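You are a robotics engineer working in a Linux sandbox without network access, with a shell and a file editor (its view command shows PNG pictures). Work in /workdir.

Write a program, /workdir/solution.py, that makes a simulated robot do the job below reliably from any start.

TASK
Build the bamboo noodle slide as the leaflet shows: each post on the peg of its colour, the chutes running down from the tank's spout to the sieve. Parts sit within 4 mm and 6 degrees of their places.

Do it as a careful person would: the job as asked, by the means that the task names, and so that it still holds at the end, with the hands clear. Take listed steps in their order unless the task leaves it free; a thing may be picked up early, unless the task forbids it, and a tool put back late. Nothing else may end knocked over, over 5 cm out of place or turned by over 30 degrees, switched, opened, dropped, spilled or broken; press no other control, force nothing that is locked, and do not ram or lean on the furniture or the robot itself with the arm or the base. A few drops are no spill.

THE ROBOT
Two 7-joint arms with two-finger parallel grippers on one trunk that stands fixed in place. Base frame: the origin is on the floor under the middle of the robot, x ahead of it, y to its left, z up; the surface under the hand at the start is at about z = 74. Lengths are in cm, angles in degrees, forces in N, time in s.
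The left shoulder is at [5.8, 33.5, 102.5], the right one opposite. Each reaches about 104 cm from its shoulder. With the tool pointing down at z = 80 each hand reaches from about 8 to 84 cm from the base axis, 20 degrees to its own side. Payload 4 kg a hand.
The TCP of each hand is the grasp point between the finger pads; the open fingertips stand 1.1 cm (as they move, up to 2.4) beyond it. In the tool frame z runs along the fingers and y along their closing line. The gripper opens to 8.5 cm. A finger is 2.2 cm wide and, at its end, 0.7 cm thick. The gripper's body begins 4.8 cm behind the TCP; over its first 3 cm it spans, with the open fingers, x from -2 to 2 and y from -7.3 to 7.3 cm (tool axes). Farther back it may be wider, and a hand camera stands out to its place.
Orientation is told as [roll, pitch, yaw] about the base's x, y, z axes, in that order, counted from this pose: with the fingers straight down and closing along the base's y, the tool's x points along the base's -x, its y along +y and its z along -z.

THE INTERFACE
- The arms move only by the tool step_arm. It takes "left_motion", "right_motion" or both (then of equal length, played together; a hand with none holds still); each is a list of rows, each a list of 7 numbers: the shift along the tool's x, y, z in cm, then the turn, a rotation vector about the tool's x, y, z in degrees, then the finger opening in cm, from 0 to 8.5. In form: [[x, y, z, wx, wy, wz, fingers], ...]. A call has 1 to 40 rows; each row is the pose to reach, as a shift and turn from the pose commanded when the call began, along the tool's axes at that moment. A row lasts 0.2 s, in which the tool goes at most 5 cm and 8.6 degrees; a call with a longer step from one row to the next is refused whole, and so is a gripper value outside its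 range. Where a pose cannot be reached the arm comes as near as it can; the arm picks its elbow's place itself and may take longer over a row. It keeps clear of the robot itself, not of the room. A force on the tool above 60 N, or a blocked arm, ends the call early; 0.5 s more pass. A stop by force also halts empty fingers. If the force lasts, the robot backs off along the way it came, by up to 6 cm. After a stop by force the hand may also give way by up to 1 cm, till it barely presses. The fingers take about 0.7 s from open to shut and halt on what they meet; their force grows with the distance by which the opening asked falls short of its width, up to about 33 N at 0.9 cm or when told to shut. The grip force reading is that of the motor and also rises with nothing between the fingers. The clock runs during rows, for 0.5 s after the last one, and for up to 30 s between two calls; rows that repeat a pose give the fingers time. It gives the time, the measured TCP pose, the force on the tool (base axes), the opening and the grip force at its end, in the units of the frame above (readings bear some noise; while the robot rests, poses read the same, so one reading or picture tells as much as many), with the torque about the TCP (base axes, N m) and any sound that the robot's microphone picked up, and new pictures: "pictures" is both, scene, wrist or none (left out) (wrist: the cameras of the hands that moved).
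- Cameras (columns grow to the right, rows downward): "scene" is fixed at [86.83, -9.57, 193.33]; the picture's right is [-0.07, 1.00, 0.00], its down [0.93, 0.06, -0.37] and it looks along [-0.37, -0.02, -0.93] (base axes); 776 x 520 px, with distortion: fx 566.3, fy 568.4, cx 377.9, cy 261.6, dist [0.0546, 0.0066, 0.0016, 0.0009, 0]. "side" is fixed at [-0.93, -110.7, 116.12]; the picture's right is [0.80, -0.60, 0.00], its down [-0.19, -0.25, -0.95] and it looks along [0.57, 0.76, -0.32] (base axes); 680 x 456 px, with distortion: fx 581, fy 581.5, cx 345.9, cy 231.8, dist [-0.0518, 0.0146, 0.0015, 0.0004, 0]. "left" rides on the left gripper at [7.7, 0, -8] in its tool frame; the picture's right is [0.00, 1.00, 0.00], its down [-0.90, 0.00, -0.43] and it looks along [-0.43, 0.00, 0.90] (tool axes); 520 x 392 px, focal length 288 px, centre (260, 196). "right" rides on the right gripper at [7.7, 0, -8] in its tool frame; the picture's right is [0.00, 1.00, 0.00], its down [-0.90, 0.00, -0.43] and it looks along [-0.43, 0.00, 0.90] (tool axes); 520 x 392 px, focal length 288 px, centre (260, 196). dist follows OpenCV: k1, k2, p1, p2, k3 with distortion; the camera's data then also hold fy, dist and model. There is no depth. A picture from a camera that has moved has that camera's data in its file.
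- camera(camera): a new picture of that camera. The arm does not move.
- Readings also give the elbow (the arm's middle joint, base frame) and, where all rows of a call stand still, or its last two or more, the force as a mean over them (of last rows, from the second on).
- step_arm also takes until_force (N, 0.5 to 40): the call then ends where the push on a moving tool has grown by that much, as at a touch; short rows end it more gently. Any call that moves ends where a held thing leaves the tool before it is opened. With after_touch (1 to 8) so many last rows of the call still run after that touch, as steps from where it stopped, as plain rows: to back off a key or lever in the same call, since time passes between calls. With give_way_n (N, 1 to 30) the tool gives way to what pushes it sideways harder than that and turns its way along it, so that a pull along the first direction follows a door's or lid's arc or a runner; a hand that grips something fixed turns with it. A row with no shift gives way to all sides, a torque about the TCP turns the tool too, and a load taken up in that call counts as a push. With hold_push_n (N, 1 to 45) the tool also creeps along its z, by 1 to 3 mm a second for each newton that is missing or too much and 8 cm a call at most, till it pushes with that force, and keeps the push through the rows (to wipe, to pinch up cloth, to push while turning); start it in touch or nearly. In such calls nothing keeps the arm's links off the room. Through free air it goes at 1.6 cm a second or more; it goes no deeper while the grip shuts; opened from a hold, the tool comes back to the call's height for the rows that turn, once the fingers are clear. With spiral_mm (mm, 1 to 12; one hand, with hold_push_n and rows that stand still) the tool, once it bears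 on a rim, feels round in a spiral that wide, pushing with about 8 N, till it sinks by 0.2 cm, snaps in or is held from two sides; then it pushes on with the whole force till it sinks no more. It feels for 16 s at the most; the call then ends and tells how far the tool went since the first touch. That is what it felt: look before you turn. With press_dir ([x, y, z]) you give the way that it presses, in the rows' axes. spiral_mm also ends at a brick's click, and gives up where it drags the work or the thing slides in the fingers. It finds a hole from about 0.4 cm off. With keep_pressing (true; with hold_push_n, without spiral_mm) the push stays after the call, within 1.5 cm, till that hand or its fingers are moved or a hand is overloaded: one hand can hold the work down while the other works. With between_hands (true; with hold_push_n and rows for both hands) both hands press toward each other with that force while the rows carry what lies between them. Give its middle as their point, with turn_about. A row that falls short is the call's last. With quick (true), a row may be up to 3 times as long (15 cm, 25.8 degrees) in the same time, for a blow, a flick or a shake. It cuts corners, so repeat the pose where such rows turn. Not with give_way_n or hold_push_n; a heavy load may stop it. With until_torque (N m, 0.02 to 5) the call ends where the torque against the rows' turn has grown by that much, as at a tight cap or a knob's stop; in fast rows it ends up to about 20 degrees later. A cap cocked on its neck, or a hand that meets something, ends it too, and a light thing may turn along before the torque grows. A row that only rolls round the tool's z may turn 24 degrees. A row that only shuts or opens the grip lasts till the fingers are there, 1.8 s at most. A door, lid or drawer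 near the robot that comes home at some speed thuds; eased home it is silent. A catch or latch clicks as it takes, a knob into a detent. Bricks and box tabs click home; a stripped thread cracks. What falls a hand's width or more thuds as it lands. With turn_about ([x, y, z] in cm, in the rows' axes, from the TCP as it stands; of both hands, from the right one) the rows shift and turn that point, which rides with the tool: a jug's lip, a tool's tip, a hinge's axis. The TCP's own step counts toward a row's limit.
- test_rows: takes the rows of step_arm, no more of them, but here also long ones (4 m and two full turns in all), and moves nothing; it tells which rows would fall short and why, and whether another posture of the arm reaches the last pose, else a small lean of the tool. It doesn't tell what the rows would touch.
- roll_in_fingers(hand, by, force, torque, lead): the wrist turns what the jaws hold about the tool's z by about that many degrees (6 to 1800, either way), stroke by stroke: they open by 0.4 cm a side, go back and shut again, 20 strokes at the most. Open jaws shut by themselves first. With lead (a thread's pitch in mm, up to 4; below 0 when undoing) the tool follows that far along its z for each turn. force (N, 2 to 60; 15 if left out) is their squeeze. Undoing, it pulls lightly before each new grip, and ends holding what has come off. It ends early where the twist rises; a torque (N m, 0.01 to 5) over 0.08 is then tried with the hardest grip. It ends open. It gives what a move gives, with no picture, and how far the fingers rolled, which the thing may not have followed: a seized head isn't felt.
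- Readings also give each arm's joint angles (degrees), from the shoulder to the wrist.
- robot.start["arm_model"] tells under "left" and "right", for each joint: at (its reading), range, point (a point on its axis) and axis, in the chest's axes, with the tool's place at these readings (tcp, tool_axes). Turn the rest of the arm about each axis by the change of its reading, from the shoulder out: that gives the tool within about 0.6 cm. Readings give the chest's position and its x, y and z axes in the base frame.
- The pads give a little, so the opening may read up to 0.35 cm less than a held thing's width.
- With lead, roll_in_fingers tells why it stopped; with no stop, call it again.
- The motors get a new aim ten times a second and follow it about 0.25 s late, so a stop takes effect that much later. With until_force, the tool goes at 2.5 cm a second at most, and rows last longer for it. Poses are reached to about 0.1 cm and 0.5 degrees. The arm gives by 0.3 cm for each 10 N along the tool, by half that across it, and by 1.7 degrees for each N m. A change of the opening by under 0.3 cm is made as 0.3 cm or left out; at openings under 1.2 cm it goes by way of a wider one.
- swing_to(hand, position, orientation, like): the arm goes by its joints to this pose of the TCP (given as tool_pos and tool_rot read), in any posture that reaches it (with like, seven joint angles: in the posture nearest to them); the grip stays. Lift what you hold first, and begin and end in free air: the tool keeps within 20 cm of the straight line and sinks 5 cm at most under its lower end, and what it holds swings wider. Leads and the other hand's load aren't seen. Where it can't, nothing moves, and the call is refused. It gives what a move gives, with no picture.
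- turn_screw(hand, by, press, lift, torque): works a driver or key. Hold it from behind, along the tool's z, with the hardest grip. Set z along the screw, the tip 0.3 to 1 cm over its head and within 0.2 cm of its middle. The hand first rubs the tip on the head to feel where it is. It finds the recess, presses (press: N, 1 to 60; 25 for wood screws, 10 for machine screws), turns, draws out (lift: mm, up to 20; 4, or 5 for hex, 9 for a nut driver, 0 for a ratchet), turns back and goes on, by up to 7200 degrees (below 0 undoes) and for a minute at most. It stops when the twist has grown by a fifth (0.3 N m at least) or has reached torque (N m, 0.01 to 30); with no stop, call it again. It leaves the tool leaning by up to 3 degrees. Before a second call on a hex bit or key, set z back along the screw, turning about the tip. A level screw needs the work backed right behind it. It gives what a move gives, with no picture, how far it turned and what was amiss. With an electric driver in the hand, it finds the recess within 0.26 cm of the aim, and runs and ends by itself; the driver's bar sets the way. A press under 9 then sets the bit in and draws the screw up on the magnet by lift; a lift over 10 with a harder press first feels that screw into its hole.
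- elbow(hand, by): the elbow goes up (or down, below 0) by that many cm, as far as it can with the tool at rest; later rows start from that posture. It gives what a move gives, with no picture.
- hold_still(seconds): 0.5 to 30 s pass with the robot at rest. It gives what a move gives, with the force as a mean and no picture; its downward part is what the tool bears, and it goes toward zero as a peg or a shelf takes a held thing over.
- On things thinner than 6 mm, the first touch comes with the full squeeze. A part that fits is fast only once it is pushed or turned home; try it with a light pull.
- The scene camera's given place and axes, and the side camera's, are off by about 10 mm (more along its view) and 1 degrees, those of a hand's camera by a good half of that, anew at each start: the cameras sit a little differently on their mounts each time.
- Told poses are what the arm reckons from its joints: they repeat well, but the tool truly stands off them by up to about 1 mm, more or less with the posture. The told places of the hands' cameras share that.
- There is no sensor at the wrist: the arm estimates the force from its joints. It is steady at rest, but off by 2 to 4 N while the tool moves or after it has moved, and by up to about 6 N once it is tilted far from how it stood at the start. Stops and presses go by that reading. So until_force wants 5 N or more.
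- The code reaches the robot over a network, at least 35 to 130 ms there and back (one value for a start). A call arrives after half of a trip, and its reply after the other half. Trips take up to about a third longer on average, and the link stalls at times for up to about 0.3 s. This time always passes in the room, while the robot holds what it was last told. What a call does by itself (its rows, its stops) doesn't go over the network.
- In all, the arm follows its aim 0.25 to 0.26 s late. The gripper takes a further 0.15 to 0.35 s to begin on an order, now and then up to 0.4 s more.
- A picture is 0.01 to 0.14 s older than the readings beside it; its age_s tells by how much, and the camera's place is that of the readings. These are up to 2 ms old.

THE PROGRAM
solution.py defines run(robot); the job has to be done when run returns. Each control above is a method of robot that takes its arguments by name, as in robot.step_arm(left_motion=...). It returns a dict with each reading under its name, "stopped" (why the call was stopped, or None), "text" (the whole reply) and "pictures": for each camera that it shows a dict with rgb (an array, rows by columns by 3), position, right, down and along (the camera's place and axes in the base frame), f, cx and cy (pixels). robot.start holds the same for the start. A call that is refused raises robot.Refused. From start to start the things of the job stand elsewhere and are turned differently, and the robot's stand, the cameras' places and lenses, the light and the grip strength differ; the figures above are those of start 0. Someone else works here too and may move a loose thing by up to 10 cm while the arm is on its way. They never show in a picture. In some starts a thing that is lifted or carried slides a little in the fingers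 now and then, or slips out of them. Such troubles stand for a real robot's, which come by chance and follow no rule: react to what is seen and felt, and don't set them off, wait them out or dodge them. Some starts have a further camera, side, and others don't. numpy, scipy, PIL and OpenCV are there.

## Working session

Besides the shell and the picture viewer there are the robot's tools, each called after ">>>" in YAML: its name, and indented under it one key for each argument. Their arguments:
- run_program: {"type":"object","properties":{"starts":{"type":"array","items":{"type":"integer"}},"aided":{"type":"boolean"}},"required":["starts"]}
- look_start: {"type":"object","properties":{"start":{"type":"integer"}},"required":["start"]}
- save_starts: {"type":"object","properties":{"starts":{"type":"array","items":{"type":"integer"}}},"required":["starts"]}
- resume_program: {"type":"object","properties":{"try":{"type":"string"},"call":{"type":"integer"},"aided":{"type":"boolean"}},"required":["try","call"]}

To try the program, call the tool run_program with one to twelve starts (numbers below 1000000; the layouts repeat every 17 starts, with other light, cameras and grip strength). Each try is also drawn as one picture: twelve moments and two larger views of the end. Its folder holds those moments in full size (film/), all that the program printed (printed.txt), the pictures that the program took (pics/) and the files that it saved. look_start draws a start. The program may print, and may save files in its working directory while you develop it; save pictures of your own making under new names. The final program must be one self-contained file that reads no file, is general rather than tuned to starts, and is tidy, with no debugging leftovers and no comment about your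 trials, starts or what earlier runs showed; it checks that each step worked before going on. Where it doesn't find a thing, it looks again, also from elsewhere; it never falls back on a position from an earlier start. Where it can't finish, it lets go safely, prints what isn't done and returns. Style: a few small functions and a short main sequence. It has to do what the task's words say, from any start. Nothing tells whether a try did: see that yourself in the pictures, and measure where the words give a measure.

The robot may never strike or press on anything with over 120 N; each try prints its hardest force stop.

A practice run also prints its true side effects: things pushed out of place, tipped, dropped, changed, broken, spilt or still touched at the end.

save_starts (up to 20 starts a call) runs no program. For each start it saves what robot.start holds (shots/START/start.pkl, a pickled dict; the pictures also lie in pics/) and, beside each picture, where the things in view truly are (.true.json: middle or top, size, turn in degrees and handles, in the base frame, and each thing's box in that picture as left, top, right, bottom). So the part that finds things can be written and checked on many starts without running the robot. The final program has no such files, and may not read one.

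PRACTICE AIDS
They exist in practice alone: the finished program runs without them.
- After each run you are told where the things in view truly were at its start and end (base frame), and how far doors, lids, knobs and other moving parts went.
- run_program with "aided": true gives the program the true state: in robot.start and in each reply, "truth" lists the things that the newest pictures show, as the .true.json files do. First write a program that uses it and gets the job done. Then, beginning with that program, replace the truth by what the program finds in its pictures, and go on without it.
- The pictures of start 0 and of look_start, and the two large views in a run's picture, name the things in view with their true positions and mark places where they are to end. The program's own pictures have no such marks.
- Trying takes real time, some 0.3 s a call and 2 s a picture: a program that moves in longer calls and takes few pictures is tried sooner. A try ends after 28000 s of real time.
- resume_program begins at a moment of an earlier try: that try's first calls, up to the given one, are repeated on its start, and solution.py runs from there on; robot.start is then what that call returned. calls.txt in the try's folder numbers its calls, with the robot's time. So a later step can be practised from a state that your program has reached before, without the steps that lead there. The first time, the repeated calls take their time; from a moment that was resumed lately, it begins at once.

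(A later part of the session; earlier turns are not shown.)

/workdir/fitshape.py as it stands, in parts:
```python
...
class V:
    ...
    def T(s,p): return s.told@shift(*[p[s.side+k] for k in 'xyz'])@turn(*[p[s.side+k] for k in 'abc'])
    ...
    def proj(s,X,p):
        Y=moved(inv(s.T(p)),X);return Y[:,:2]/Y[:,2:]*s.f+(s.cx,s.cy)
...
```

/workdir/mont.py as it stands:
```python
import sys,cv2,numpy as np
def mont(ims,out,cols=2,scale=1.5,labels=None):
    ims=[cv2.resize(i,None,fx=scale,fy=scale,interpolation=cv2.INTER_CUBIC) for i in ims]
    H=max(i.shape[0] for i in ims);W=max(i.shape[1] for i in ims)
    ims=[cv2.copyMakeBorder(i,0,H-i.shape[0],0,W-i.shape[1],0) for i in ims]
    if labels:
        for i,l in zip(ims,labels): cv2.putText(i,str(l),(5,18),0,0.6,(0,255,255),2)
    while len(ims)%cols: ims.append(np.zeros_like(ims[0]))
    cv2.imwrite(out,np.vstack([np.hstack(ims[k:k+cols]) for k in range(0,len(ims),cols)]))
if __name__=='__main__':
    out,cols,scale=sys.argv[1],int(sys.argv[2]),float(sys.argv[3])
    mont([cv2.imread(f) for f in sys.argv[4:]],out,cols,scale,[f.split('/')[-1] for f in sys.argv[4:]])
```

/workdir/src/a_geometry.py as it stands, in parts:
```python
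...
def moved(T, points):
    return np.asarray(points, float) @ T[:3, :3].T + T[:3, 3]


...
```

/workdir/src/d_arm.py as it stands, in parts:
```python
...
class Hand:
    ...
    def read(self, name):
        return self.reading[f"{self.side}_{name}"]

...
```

>>> run_program:
  starts: [9,10,11,12,13,14,15,16]
  aided: true

```text
start 9: the program ran to its end; ended at 73 s after 44 calls; force stops 0; side effects: none; picture: runs/008_start9/film.png
truly, at the start (base frame, cm): noodle slide base middle [47.0, -24.0, 75.7], turned -90.0 degrees; red-banded bamboo post middle [50.9, -2.4, 77.3], turned -90.0 degrees; red-banded bamboo post middle [56.0, 2.6, 77.3], turned -59.0 degrees; yellow-banded bamboo post middle [50.9, 3.8, 79.2], turned -90.0 degrees; yellow-banded bamboo post middle [63.5, -17.2, 78.4], turned 164.0 degrees; blue-banded bamboo post middle [50.9, 10.0, 81.1], turned -90.0 degrees; blue-banded bamboo post middle [57.7, 10.0, 81.1], turned -90.0 degrees; white-banded bamboo post middle [50.8, 16.2, 82.8], turned -90.0 degrees; white-banded bamboo post middle [57.6, 16.2, 82.8], turned -90.0 degrees; bamboo chute middle [46.0, -56.2, 77.2], turned 99.0 degrees; bamboo chute middle [52.7, -55.1, 77.2], turned 99.0 degrees; bamboo chute middle [59.4, -54.1, 77.2], turned -81.0 degrees; bamboo water tank middle [42.3, 13.9, 78.8], turned -90.0 degrees; cane spout middle [30.2, -17.7, 74.6], turned -125.0 degrees; tank lid middle [33.3, -2.0, 76.1], turned -38.0 degrees; striped dipping cup middle [43.5, -1.5, 77.1], turned -106.0 degrees
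truly, at the end (base frame, cm): noodle slide base middle [47.0, -24.0, 75.7], turned -90.0 degrees; red-banded bamboo post middle [50.9, -2.4, 77.3], turned -90.0 degrees; red-banded bamboo post middle [56.0, 2.6, 77.3], turned -59.0 degrees; yellow-banded bamboo post middle [50.9, 3.8, 79.2], turned -90.0 degrees; yellow-banded bamboo post middle [63.5, -17.2, 78.4], turned 164.0 degrees; blue-banded bamboo post middle [50.9, 10.0, 81.1], turned -90.0 degrees; blue-banded bamboo post middle [57.7, 10.0, 81.1], turned -90.0 degrees; white-banded bamboo post middle [50.8, 16.2, 82.8], turned -90.0 degrees; white-banded bamboo post middle [57.6, 16.2, 82.8], turned -90.0 degrees; bamboo chute middle [46.0, -56.2, 77.2], turned 99.0 degrees; bamboo chute middle [52.7, -55.1, 77.2], turned 99.0 degrees; bamboo chute middle [59.4, -54.1, 77.2], turned -81.0 degrees; bamboo water tank middle [42.3, 13.9, 78.8], turned -90.0 degrees; cane spout middle [30.2, -17.7, 74.6], turned -125.0 degrees; tank lid middle [33.3, -2.0, 76.1], turned -38.0 degrees; striped dipping cup middle [43.5, -1.5, 77.1], turned -106.0 degrees

start 10: the program ran to its end; ended at 74 s after 43 calls; force stops 0; side effects: none; picture: runs/008_start10/film.png
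truly, at the start (base frame, cm): noodle slide base middle [43.9, -25.4, 75.7], turned 2.0 degrees; red-banded bamboo post middle [44.1, -2.9, 77.3], turned -66.0 degrees; red-banded bamboo post middle [54.8, 0.1, 77.3], turned -53.0 degrees; yellow-banded bamboo post middle [46.0, 4.2, 79.2], turned -90.0 degrees; yellow-banded bamboo post middle [50.6, -0.6, 79.2], turned -173.0 degrees; blue-banded bamboo post middle [46.0, 10.4, 81.1], turned -90.0 degrees; blue-banded bamboo post middle [52.8, 10.4, 81.1], turned -90.0 degrees; white-banded bamboo post middle [46.0, 16.6, 82.8], turned -90.0 degrees; white-banded bamboo post middle [52.8, 16.6, 82.8], turned -90.0 degrees; bamboo chute middle [39.5, -54.1, 77.2], turned 89.0 degrees; bamboo chute middle [46.3, -54.2, 77.2], turned 89.0 degrees; bamboo chute middle [55.6, -57.6, 76.9], turned -113.0 degrees; bamboo water tank middle [60.1, 27.6, 78.0], turned 36.0 degrees; cane spout middle [32.2, 15.4, 75.4], turned -118.0 degrees; tank lid middle [56.6, -6.7, 75.8], turned -170.0 degrees; striped dipping cup middle [39.2, 8.6, 77.1], turned 99.0 degrees
truly, at the end (base frame, cm): noodle slide base middle [43.9, -25.4, 75.7], turned 2.0 degrees; red-banded bamboo post middle [44.1, -2.9, 77.3], turned -66.0 degrees; red-banded bamboo post middle [54.8, 0.1, 77.3], turned -53.0 degrees; yellow-banded bamboo post middle [46.0, 4.2, 79.2], turned -90.0 degrees; yellow-banded bamboo post middle [50.6, -0.6, 79.2], turned -173.0 degrees; blue-banded bamboo post middle [46.0, 10.4, 81.1], turned -90.0 degrees; blue-banded bamboo post middle [52.8, 10.4, 81.1], turned -90.0 degrees; white-banded bamboo post middle [46.0, 16.6, 82.8], turned -90.0 degrees; white-banded bamboo post middle [52.8, 16.6, 82.8], turned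 -90.0 degrees; bamboo chute middle [39.5, -54.1, 77.2], turned 89.0 degrees; bamboo chute middle [46.3, -54.2, 77.2], turned 89.0 degrees; bamboo chute middle [55.6, -57.6, 76.9], turned -113.0 degrees; bamboo water tank middle [60.1, 27.6, 78.0], turned 36.0 degrees; cane spout middle [32.2, 15.4, 75.4], turned -118.0 degrees; tank lid middle [56.6, -6.7, 75.8], turned -170.0 degrees; striped dipping cup middle [39.2, 8.6, 77.1], turned 99.0 degrees

start 11: the program ran to its end; ended at 70 s after 42 calls; force stops 0; side effects: none; picture: runs/008_start11/film.png
truly, at the start (base frame, cm): noodle slide base middle [47.0, -24.0, 75.7], turned -90.0 degrees; red-banded bamboo post middle [48.0, -3.0, 77.3], turned -125.0 degrees; red-banded bamboo post middle [73.4, 2.2, 76.5], turned -145.0 degrees; yellow-banded bamboo post middle [51.0, 4.2, 79.2], turned -90.0 degrees; yellow-banded bamboo post middle [29.7, -19.8, 78.4], turned 52.0 degrees; blue-banded bamboo post middle [51.0, 10.4, 81.1], turned -90.0 degrees; blue-banded bamboo post middle [57.8, 10.4, 81.1], turned -90.0 degrees; white-banded bamboo post middle [51.0, 16.6, 82.8], turned -90.0 degrees; white-banded bamboo post middle [57.8, 16.6, 82.8], turned -90.0 degrees; bamboo chute middle [46.5, -53.7, 77.2], turned 92.0 degrees; bamboo chute middle [53.3, -53.5, 77.2], turned 92.0 degrees; bamboo chute middle [60.1, -53.3, 77.2], turned -88.0 degrees; bamboo water tank middle [56.9, 28.1, 78.0], turned -80.0 degrees; cane spout middle [64.8, 17.1, 74.6], turned -3.0 degrees; tank lid middle [29.7, 5.9, 75.8], turned 2.0 degrees; striped dipping cup middle [44.9, 9.6, 77.1], turned 8.0 degrees
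truly, at the end (base frame, cm): noodle slide base middle [47.0, -24.0, 75.7], turned -90.0 degrees; red-banded bamboo post middle [48.0, -3.0, 77.3], turned -125.0 degrees; red-banded bamboo post middle [73.4, 2.2, 76.5], turned -145.0 degrees; yellow-banded bamboo post middle [51.0, 4.2, 79.2], turned -90.0 degrees; yellow-banded bamboo post middle [29.7, -19.8, 78.4], turned 52.0 degrees; blue-banded bamboo post middle [51.0, 10.4, 81.1], turned -90.0 degrees; blue-banded bamboo post middle [57.8, 10.4, 81.1], turned -90.0 degrees; white-banded bamboo post middle [51.0, 16.6, 82.8], turned -90.0 degrees; white-banded bamboo post middle [57.8, 16.6, 82.8], turned -90.0 degrees; bamboo chute middle [46.5, -53.7, 77.2], turned 92.0 degrees; bamboo chute middle [53.3, -53.5, 77.2], turned 92.0 degrees; bamboo chute middle [60.1, -53.3, 77.2], turned -88.0 degrees; bamboo water tank middle [56.9, 28.1, 78.0], turned -80.0 degrees; cane spout middle [64.8, 17.1, 74.6], turned -3.0 degrees; tank lid middle [29.7, 5.9, 75.8], turned 2.0 degrees; striped dipping cup middle [44.9, 9.6, 77.1], turned 8.0 degrees

start 12: the program ran to its end; ended at 74 s after 45 calls; force stops 0; side effects: none; picture: runs/008_start12/film.png
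truly, at the start (base frame, cm): noodle slide base middle [46.2, -21.8, 75.7], turned 6.0 degrees; red-banded bamboo post middle [51.0, -2.0, 77.3], turned -90.0 degrees; red-banded bamboo post middle [47.1, 15.7, 77.3], turned 99.0 degrees; yellow-banded bamboo post middle [51.0, 4.2, 79.2], turned -90.0 degrees; yellow-banded bamboo post middle [58.3, 26.4, 78.4], turned -41.0 degrees; blue-banded bamboo post middle [51.0, 10.4, 81.1], turned -90.0 degrees; blue-banded bamboo post middle [57.8, 10.4, 81.1], turned -90.0 degrees; white-banded bamboo post middle [51.0, 16.6, 82.8], turned -90.0 degrees; white-banded bamboo post middle [57.8, 16.6, 82.8], turned -90.0 degrees; bamboo chute middle [44.9, -56.2, 77.2], turned 108.0 degrees; bamboo chute middle [51.3, -54.1, 77.2], turned 108.0 degrees; bamboo chute middle [57.8, -51.9, 77.2], turned -72.0 degrees; bamboo water tank middle [71.4, 25.5, 78.0], turned 127.0 degrees; cane spout middle [33.6, 23.0, 74.6], turned 134.0 degrees; tank lid middle [35.2, 6.7, 76.1], turned -90.0 degrees; striped dipping cup middle [43.2, 6.7, 77.1], turned -90.0 degrees
truly, at the end (base frame, cm): noodle slide base middle [46.2, -21.8, 75.7], turned 6.0 degrees; red-banded bamboo post middle [51.0, -2.0, 77.3], turned -90.0 degrees; red-banded bamboo post middle [47.1, 15.7, 77.3], turned 99.0 degrees; yellow-banded bamboo post middle [51.0, 4.2, 79.2], turned -90.0 degrees; yellow-banded bamboo post middle [58.3, 26.4, 78.4], turned -41.0 degrees; blue-banded bamboo post middle [51.0, 10.4, 81.1], turned -90.0 degrees; blue-banded bamboo post middle [57.8, 10.4, 81.1], turned -90.0 degrees; white-banded bamboo post middle [51.0, 16.6, 82.8], turned -90.0 degrees; white-banded bamboo post middle [57.8, 16.6, 82.8], turned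 -90.0 degrees; bamboo chute middle [44.9, -56.2, 77.2], turned 108.0 degrees; bamboo chute middle [51.3, -54.1, 77.2], turned 108.0 degrees; bamboo chute middle [57.8, -51.9, 77.2], turned -72.0 degrees; bamboo water tank middle [71.4, 25.5, 78.0], turned 127.0 degrees; cane spout middle [33.6, 23.0, 74.6], turned 134.0 degrees; tank lid middle [35.2, 6.7, 76.1], turned -90.0 degrees; striped dipping cup middle [43.2, 6.7, 77.1], turned -90.0 degrees

start 13: the program ran to its end; ended at 69 s after 42 calls; force stops 0; side effects: none; picture: runs/008_start13/film.png
truly, at the start (base frame, cm): noodle slide base middle [52.0, -14.0, 75.7], turned -90.0 degrees; red-banded bamboo post middle [46.5, 7.8, 77.3], turned 83.0 degrees; red-banded bamboo post middle [82.4, 20.6, 76.5], turned 164.0 degrees; yellow-banded bamboo post middle [56.0, 14.2, 79.2], turned -90.0 degrees; yellow-banded bamboo post middle [47.8, 24.1, 79.2], turned -128.0 degrees; blue-banded bamboo post middle [56.0, 20.4, 81.1], turned -90.0 degrees; blue-banded bamboo post middle [62.8, 20.4, 81.1], turned -90.0 degrees; white-banded bamboo post middle [56.0, 26.6, 82.8], turned -90.0 degrees; white-banded bamboo post middle [62.8, 26.6, 82.8], turned -90.0 degrees; bamboo chute middle [52.9, -44.9, 77.2], turned 93.0 degrees; bamboo chute middle [60.5, -53.4, 77.2], turned -87.0 degrees; bamboo chute middle [66.5, -44.1, 77.2], turned -87.0 degrees; bamboo water tank middle [48.3, 33.2, 78.0], turned 93.0 degrees; cane spout middle [56.8, 33.7, 74.6], turned 31.0 degrees; tank lid middle [37.5, 32.0, 75.7], turned -5.0 degrees; striped dipping cup middle [48.2, 16.7, 77.1], turned -90.0 degrees
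truly, at the end (base frame, cm): noodle slide base middle [52.0, -14.0, 75.7], turned -90.0 degrees; red-banded bamboo post middle [46.5, 7.8, 77.3], turned 83.0 degrees; red-banded bamboo post middle [82.4, 20.6, 76.5], turned 164.0 degrees; yellow-banded bamboo post middle [56.0, 14.2, 79.2], turned -90.0 degrees; yellow-banded bamboo post middle [47.8, 24.1, 79.2], turned -128.0 degrees; blue-banded bamboo post middle [56.0, 20.4, 81.1], turned -90.0 degrees; blue-banded bamboo post middle [62.8, 20.4, 81.1], turned -90.0 degrees; white-banded bamboo post middle [56.0, 26.6, 82.8], turned -90.0 degrees; white-banded bamboo post middle [62.8, 26.6, 82.8], turned -90.0 degrees; bamboo chute middle [52.9, -44.9, 77.2], turned 93.0 degrees; bamboo chute middle [60.5, -53.4, 77.2], turned -87.0 degrees; bamboo chute middle [66.5, -44.1, 77.2], turned -87.0 degrees; bamboo water tank middle [48.3, 33.2, 78.0], turned 93.0 degrees; cane spout middle [56.8, 33.7, 74.6], turned 31.0 degrees; tank lid middle [37.5, 32.0, 75.7], turned -5.0 degrees; striped dipping cup middle [48.2, 16.7, 77.1], turned -90.0 degrees

start 14: the program ran to its end; ended at 79 s after 48 calls; force stops 0; side effects: none; picture: runs/008_start14/film.png
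truly, at the start (base frame, cm): noodle slide base middle [52.1, -28.3, 75.7], turned -90.0 degrees; red-banded bamboo post middle [56.0, -7.0, 77.3], turned -90.0 degrees; red-banded bamboo post middle [40.5, 18.8, 76.5], turned 89.0 degrees; yellow-banded bamboo post middle [56.0, -0.8, 79.2], turned -90.0 degrees; yellow-banded bamboo post middle [73.4, 15.2, 78.4], turned 116.0 degrees; blue-banded bamboo post middle [56.0, 5.4, 81.1], turned -90.0 degrees; blue-banded bamboo post middle [62.8, 5.4, 81.1], turned -90.0 degrees; white-banded bamboo post middle [56.0, 11.6, 82.8], turned -90.0 degrees; white-banded bamboo post middle [62.8, 11.6, 82.8], turned -90.0 degrees; bamboo chute middle [52.1, -60.1, 77.2], turned 87.0 degrees; bamboo chute middle [58.9, -60.5, 77.2], turned 87.0 degrees; bamboo chute middle [72.6, -67.2, 76.9], turned -16.0 degrees; bamboo water tank middle [52.1, 23.2, 78.0], turned -83.0 degrees; cane spout middle [32.2, 11.6, 74.6], turned 114.0 degrees; tank lid middle [62.7, 19.8, 75.3], turned 147.0 degrees; striped dipping cup middle [48.2, 1.7, 77.1], turned -90.0 degrees
truly, at the end (base frame, cm): noodle slide base middle [52.1, -28.3, 75.7], turned -90.0 degrees; red-banded bamboo post middle [56.0, -7.0, 77.3], turned -90.0 degrees; red-banded bamboo post middle [40.5, 18.8, 76.5], turned 89.0 degrees; yellow-banded bamboo post middle [56.0, -0.8, 79.2], turned -90.0 degrees; yellow-banded bamboo post middle [73.4, 15.2, 78.4], turned 116.0 degrees; blue-banded bamboo post middle [56.0, 5.4, 81.1], turned -90.0 degrees; blue-banded bamboo post middle [62.8, 5.4, 81.1], turned -90.0 degrees; white-banded bamboo post middle [56.0, 11.6, 82.8], turned -90.0 degrees; white-banded bamboo post middle [62.8, 11.6, 82.8], turned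 -90.0 degrees; bamboo chute middle [52.1, -60.1, 77.2], turned 87.0 degrees; bamboo chute middle [58.9, -60.5, 77.2], turned 87.0 degrees; bamboo chute middle [72.6, -67.2, 76.9], turned -16.0 degrees; bamboo water tank middle [52.1, 23.2, 78.0], turned -83.0 degrees; cane spout middle [32.2, 11.6, 74.6], turned 114.0 degrees; tank lid middle [62.7, 19.8, 75.3], turned 147.0 degrees; striped dipping cup middle [48.2, 1.7, 77.1], turned -90.0 degrees

start 15: the program ran to its end; ended at 78 s after 46 calls; force stops 0; side effects: none; picture: runs/008_start15/film.png
truly, at the start (base frame, cm): noodle slide base middle [52.4, -29.0, 75.7], turned -91.0 degrees; red-banded bamboo post middle [56.0, -7.0, 77.3], turned -90.0 degrees; red-banded bamboo post middle [65.9, 19.2, 76.5], turned -83.0 degrees; yellow-banded bamboo post middle [56.0, -0.8, 79.2], turned -90.0 degrees; yellow-banded bamboo post middle [39.2, 12.9, 79.2], turned -33.0 degrees; blue-banded bamboo post middle [56.0, 5.4, 81.1], turned -90.0 degrees; blue-banded bamboo post middle [62.8, 5.4, 81.1], turned -90.0 degrees; white-banded bamboo post middle [56.0, 11.6, 82.8], turned -90.0 degrees; white-banded bamboo post middle [62.8, 11.6, 82.8], turned -90.0 degrees; bamboo chute middle [49.6, -59.6, 77.2], turned 90.0 degrees; bamboo chute middle [40.6, -79.1, 76.4], turned -170.0 degrees; bamboo chute middle [62.0, -54.7, 77.2], turned 137.0 degrees; bamboo water tank middle [47.4, 9.3, 78.8], turned -90.0 degrees; cane spout middle [69.7, 10.5, 74.6], turned -68.0 degrees; tank lid middle [51.5, 20.2, 75.3], turned -111.0 degrees; striped dipping cup middle [48.0, -6.8, 77.1], turned -141.0 degrees
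truly, at the end (base frame, cm): noodle slide base middle [52.4, -29.0, 75.7], turned -91.0 degrees; red-banded bamboo post middle [56.0, -7.0, 77.3], turned -90.0 degrees; red-banded bamboo post middle [65.9, 19.2, 76.5], turned -83.0 degrees; yellow-banded bamboo post middle [56.0, -0.8, 79.2], turned -90.0 degrees; yellow-banded bamboo post middle [39.2, 12.9, 79.2], turned -33.0 degrees; blue-banded bamboo post middle [56.0, 5.4, 81.1], turned -90.0 degrees; blue-banded bamboo post middle [62.8, 5.4, 81.1], turned -90.0 degrees; white-banded bamboo post middle [56.0, 11.6, 82.8], turned -90.0 degrees; white-banded bamboo post middle [62.8, 11.6, 82.8], turned -90.0 degrees; bamboo chute middle [49.6, -59.6, 77.2], turned 90.0 degrees; bamboo chute middle [40.6, -79.1, 76.4], turned -170.0 degrees; bamboo chute middle [62.0, -54.7, 77.2], turned 137.0 degrees; bamboo water tank middle [47.4, 9.3, 78.8], turned -90.0 degrees; cane spout middle [69.7, 10.5, 74.6], turned -68.0 degrees; tank lid middle [51.5, 20.2, 75.3], turned -111.0 degrees; striped dipping cup middle [48.0, -6.8, 77.1], turned -141.0 degrees

start 16: the program ran to its end; ended at 73 s after 44 calls; force stops 0; side effects: none; picture: runs/008_start16/film.png
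truly, at the start (base frame, cm): noodle slide base middle [47.7, -25.0, 75.7], turned -89.0 degrees; red-banded bamboo post middle [51.0, -2.0, 77.3], turned -90.0 degrees; red-banded bamboo post middle [73.9, 9.4, 76.5], turned 60.0 degrees; yellow-banded bamboo post middle [51.0, 4.2, 79.2], turned -90.0 degrees; yellow-banded bamboo post middle [58.1, 6.0, 79.2], turned 22.0 degrees; blue-banded bamboo post middle [51.0, 10.4, 81.1], turned -90.0 degrees; blue-banded bamboo post middle [57.8, 10.4, 81.1], turned -90.0 degrees; white-banded bamboo post middle [51.0, 16.6, 82.8], turned -90.0 degrees; white-banded bamboo post middle [57.8, 16.6, 82.8], turned -90.0 degrees; bamboo chute middle [47.1, -55.4, 77.2], turned 94.0 degrees; bamboo chute middle [54.1, -60.8, 77.2], turned -89.0 degrees; bamboo chute middle [60.7, -54.5, 77.2], turned -86.0 degrees; bamboo water tank middle [31.7, 23.3, 78.4], turned 10.0 degrees; cane spout middle [33.6, 10.1, 75.4], turned -178.0 degrees; tank lid middle [44.7, 27.9, 75.3], turned 166.0 degrees; striped dipping cup middle [43.2, 6.7, 77.1], turned -90.0 degrees
truly, at the end (base frame, cm): noodle slide base middle [47.7, -25.0, 75.7], turned -89.0 degrees; red-banded bamboo post middle [51.0, -2.0, 77.3], turned -90.0 degrees; red-banded bamboo post middle [73.9, 9.4, 76.5], turned 60.0 degrees; yellow-banded bamboo post middle [51.0, 4.2, 79.2], turned -90.0 degrees; yellow-banded bamboo post middle [58.1, 6.0, 79.2], turned 22.0 degrees; blue-banded bamboo post middle [51.0, 10.4, 81.1], turned -90.0 degrees; blue-banded bamboo post middle [57.8, 10.4, 81.1], turned -90.0 degrees; white-banded bamboo post middle [51.0, 16.6, 82.8], turned -90.0 degrees; white-banded bamboo post middle [57.8, 16.6, 82.8], turned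 -90.0 degrees; bamboo chute middle [47.1, -55.4, 77.2], turned 94.0 degrees; bamboo chute middle [54.1, -60.8, 77.2], turned -89.0 degrees; bamboo chute middle [60.7, -54.5, 77.2], turned -86.0 degrees; bamboo water tank middle [31.7, 23.3, 78.4], turned 10.0 degrees; cane spout middle [33.6, 10.1, 75.4], turned -178.0 degrees; tank lid middle [44.7, 27.9, 75.3], turned 166.0 degrees; striped dipping cup middle [43.2, 6.7, 77.1], turned -90.0 degrees
```

```bash
cd /workdir && cat runs/008_start14/log.txt | sed 's/  */ /g' | cut -c1-170; python3 -c "
import pickle,cv2,numpy as np,glob
from mont import mont
ims=[];lab=[]
for s in range(17):
    L=pickle.load(open(glob.glob(f'runs/00[78]_start{s}/exp.pkl')[0],'rb'))
    c=L[12 if s>8 else 12][1];ims.append(c['rgb'][::-1,::-1,::-1].copy());lab.append(s)
mont(ims,f'v/a.png',6,.65,lab)"
```

```text
left [ 51. 19. 108.] sl [5.] err 0.09 0.14 sw 24 [ -9. 27. -44. 72. 18. 88. 147.] [ 18. 22. 0. 73. 0. 85. 162.] [24.59, 36.6, 140.11] 1.4 None
 elbow 3 [ 14. 22. -5. 73. 2. 85. 161.] 3.5 0.08 0.14 None time_s: 3.5 left_tool_pos: [50.78, 19.11, 107.98] left_tool_rot: [0.0, 0.0, 0.1] left_contact_force: [1.4, -0.4
right [ 49. -23. 108.] sl [3.] err 0.05 0.1 sw 33 [-24. 29. -62. 77. 25. 88. 145.] [ 13. 18. -0. 78. 0. 83. 167.] [23.59, -41.9, 139.6] 4.8 None
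 elbow 11 [ -4. 20. -24. 78. 8. 84. 160.] 6.9 0.01 0.14 None time_s: 6.9 left_tool_pos: [50.79, 19.12, 107.97] left_tool_rot: [0.0, 0.0, 0.1] left_contact_force: [1.6, 0.
left [ 42. 62. 108.] sl [32.] err 0.13 0.24 sw -19 [-14. 24. 40. 75. -15. 87. 52.] [-38. 20. 0. 75. 0. 85. 38.] [22.52, 37.7, 140.89] 12.5 None
right [ 48. -11. 107.] sl [40.] err 0.08 0.14 sw 6 [ 11. 20. -13. 80. -8. 76. 69.] [ 20. 19. -0. 80. -13. 77. 72.] [19.79, -30.88, 142.19] 15.9 None
right [ 62. -31. 107.] sl [24.] err 0.14 0.1 sw 6 [ -8. 36. -7. 52. -10. 92. 92.] [ -4. 36. -0. 52. -14. 93. 94.] [30.61, -37.1, 136.4] 18.1 None
right [ 40. -48. 107.] sl [21.] err 0.09 0.1 sw 1 [-35. 13. -3. 88. -11. 86. 124.] [-32. 13. -0. 88. -12. 86. 124.] [13.4, -38.92, 143.49] 20.5 None
right [ 55. -60. 107.] sl [13.] err 0.09 0.1 sw 3 [-35. 42. -2. 40. -10. 105. 122.] [-34. 42. -0. 42. -12. 104. 122.] [28.89, -49.91, 133.5] 22.6 None
right [ 42. -68. 107.] sl [43.] err 0.08 0.27 sw -22 [ -8. 24. 47. 79. -9. 73. -38.] [-37. 20. -0. 79. 11. 74. -55.] [23.1, -36.1, 140.79] 28.4 None
 elbow -17 [-13. 22. 38. 79. -5. 73. -41.] 29.6 0.04 0.28 None time_s: 29.6 left_tool_pos: [42.06, 62.1, 107.99] left_tool_rot: [0.1, -0.2, 179.9] left_contact_force: [2.
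right [ 62. -46. 107.] sl [26.] err 0.15 0.16 sw -23 [ 8. 38. 34. 53. -7. 90. -72.] [ -6. 36. -0. 52. 14. 91. -84.] [32.0, -29.89, 135.51] 32.2 None
 elbow -13 [ 3. 37. 20. 52. 1. 90. -76.] 33.4 0.11 0.14 None time_s: 33.4 left_tool_pos: [42.07, 62.09, 107.99] left_tool_rot: [0.1, -0.2, 179.9] left_contact_force: [2.5
right [ 44. -28. 107.] sl [26.] err 0.07 0.2 sw -4 [ 31. 12. 17. 90. 10. 82. -106.] [ 18. 13. -0. 89. 13. 83. -110.] [14.01, -28.87, 143.61] 35.6 None
right [ 52. -31. 97.] sl [32.] err 0.1 0.24 sw -7 [ 14. 25. 17. 90. -7. 66. -86.] [ 4. 25. -0. 90. 1. 66. -94.] [23.48, -29.1, 140.59] 37.4 None
right [ 53. -28. 97.] sl [51.] err 0.05 0.1 sw 3 [ 3. 26. -4. 87. 2. 66. -8.] [ 6. 26. -0. 87. 0. 66. -6.] [24.6, -32.61, 140.2] 40.8 None
right [ 53. -28. 108.] sl [32.] err 0.14 0.14 sw 3 [ 3. 22. -4. 72. 2. 85. -7.] [ 6. 22. -0. 72. 0. 85. -6.] [22.0, -32.72, 141.4] 42.4 None
right [ 42. -62. 108.] sl [32.] err 0.16 0.37 sw -2 [-34. 21. 7. 74. -2. 85. 41.] [-38. 20. -0. 75. 0. 85. 38.] [18.3, -42.09, 141.7] 45.1 None
left [ 62. 30. 107.] sl [25.] err 0.07 0.31 sw -6 [ 1. 36. 11. 53. -20. 93. 97.] [ -3. 36. 0. 52. -14. 92. 93.] [30.59, 33.19, 136.6] 48.7 None
left [ 42. 18. 107.] sl [38.] err 0.07 0.24 sw -1 [ 18. 8. 7. 94. -14. 76. 82.] [ 13. 9. 0. 94. -14. 75. 80.] [12.0, 31.61, 144.08] 50.9 None
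left [ 55. 1. 107.] sl [33.] err 0.08 0.16 sw -2 [ 29. 34. 5. 55. -15. 85. 65.] [ 28. 35. 0. 55. -12. 84. 63.] [26.9, 21.91, 137.29] 53.1 None
left [ 44. -2. 107.] sl [14.] err 0.11 0.19 sw -36 [ 68. 41. 50. 52. -18. 104. -118.] [ 48. 37. 0. 50. 9. 103. -137.] [17.3, 7.29, 133.91] 58.8 None
 elbow -22 [ 61. 38. 32. 52. -8. 102. -125.] 60.3 0.06 0.22 None time_s: 60.3 left_tool_pos: [44.02, -1.52, 107.39] left_tool_rot: [0.2, 13.5, -90.1] left_contact_force: 
left [ 60. 14. 107.] sl [13.] err 0.09 0.32 sw -24 [ 36. 44. 32. 41. -9. 103. -103.] [ 26. 44. 0. 38. 13. 104. -114.] [30.19, 16.18, 132.51] 62.3 None
 elbow -23 [ 36. 44. 31. 41. -8. 103. -103.] 63.8 0.05 0.1 None time_s: 63.8 left_tool_pos: [59.92, 14.4, 107.36] left_tool_rot: [0.1, 13.5, -90.2] left_contact_force: [2
left [ 42. 30. 107.] sl [27.] err 0.16 0.2 sw -8 [ 44. 10. 35. 94. 8. 81. -101.] [ 16. 9. 0. 93. 13. 82. -108.] [11.72, 28.31, 143.9] 66.0 None
left [ 46. -15. 97.] sl [14.] err 0.09 0.54 sw -17 [ 58. 49. 23. 46. -17. 88. -132.] [ 51. 49. 0. 45. 0. 86. -141.] [23.31, 5.92, 129.71] 69.2 None
left [ 50. -19. 97.] sl [5.] err 0.06 0.37 sw -8 [ 52. 60. 13. 22. -11. 98. -82.] [ 50. 62. 0. 17. 1. 100. -85.] [28.89, 4.6, 123.49] 71.7 None
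left [ 50. -19. 108.] sl [-22.] err 7.09 0.14 sw 30 [ 50. 65. 14. 2. -14. 112. -84.] [ 50. 61. 0. 3. 0. 116. -85.] [31.1, 4.02, 119.9] 73.3 None
 elbow 30 [ 50. 65. 14. 2. -14. 112. -84.] 74.2 0.02 0.0 None time_s: 74.2 left_tool_pos: [49.78, -18.53, 100.91] left_tool_rot: [0.4, 0.4, -144.8] left_contact_force: [2
left [ 42. 62. 108.] sl [32.] err 0.22 0.28 sw -13 [-20. 22. 30. 75. -11. 86. 48.] [-38. 20. 0. 75. 0. 85. 38.] [21.01, 39.1, 141.3] 79.0 None
```

View /workdir/v/a.png

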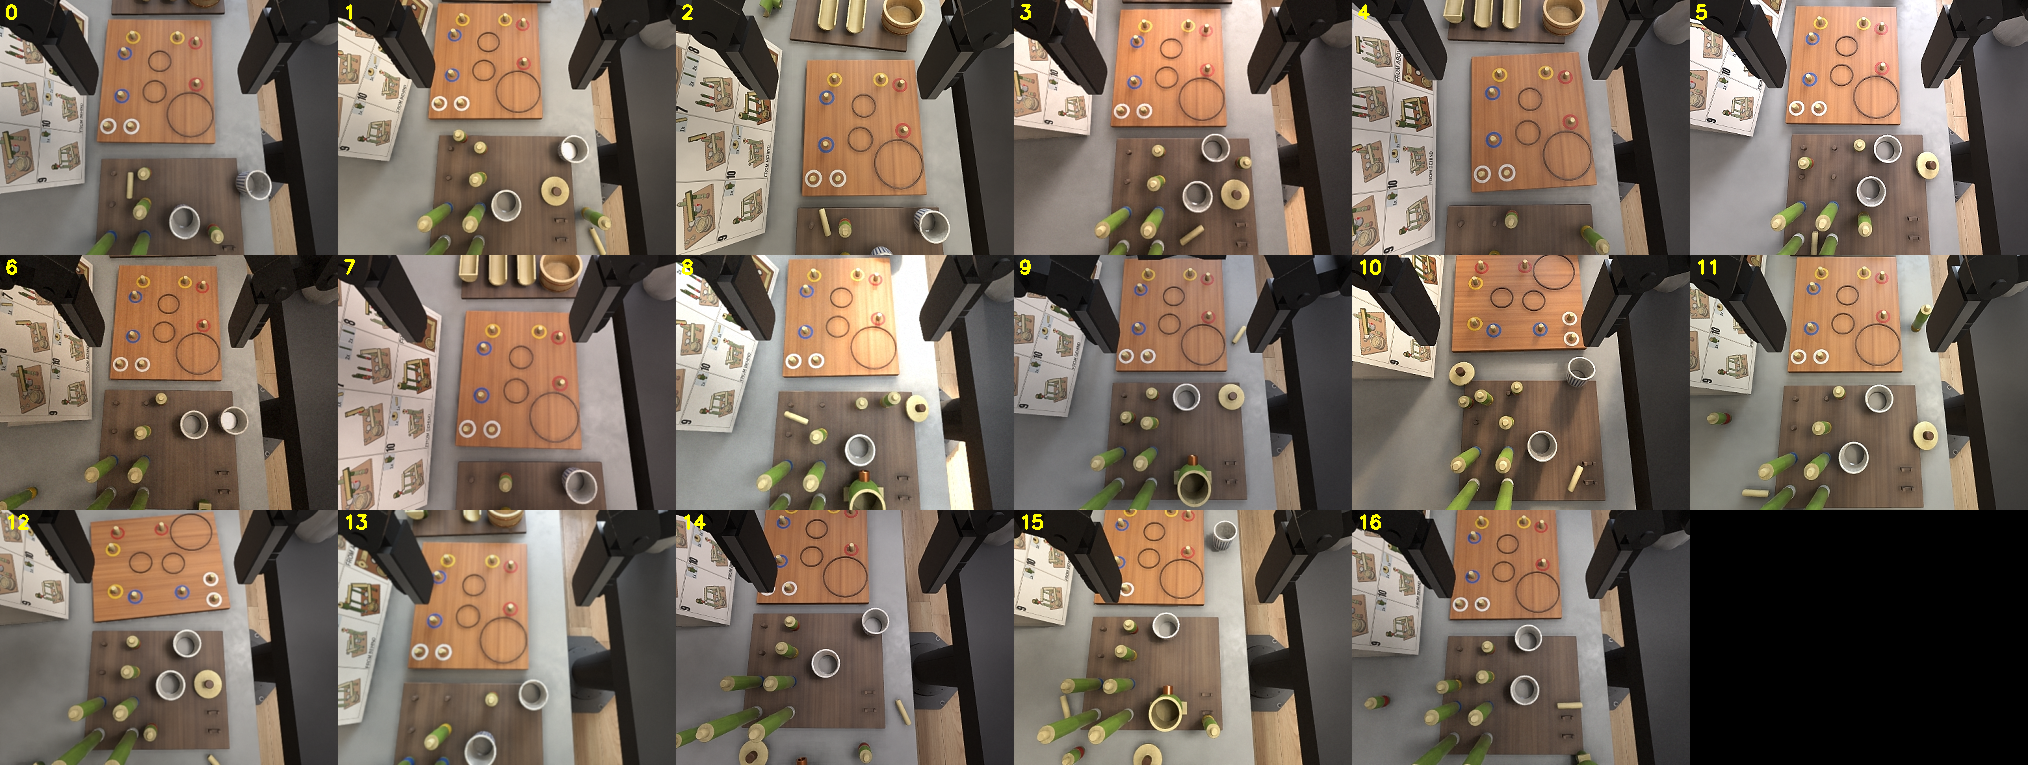

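```bash
cd /workdir && cat > /tmp/x.py <<'EOF'
exec(open('fitshape.py').read())
p,inst=pickle.load(open('p3.pkl','rb'))[:2]
ims=[]
X=np.array([[54.3,5.4,75.4]])
c=[]
for v in vs+vs5:
    uv=v.proj(X,p)[0];d=norm(v.T(p)[:3,3]-X[0])
    if 40<uv[0]<480 and 40<uv[1]<350 and moved(inv(v.T(p)),X)[0,2]>0:c.append((d,uv,v))
c.sort(key=lambda t:t[0])
for d,uv,v in c[:4]:
    r=int(288*3.6/d);ims.append(cv2.resize(cv2.getRectSubPix(v.rgb[:,:,::-1].astype('u1'),(2*r,2*r),tuple(uv)),(400,400),interpolation=cv2.INTER_CUBIC)[::-1,::-1].copy())
L=pickle.load(open('runs/006_start0/exp.pkl','rb'))
for n,(x,y,r) in dict(tank0=(265,160,85),sieve0=(200,200,85),tub0=(190,195,95),chute0=(260,220,85)).items():
    im=[c for m,s,c,o in L if m==n][0]['rgb'][::-1,::-1,::-1].copy()
    ims.append(cv2.resize(im[y-r:y+r,x-r:x+r],(400,400),interpolation=cv2.INTER_CUBIC))
mont(ims,'v/a.png',4,1.1)
EOF
python3 /tmp/x.py
```

```text
(no output)
```

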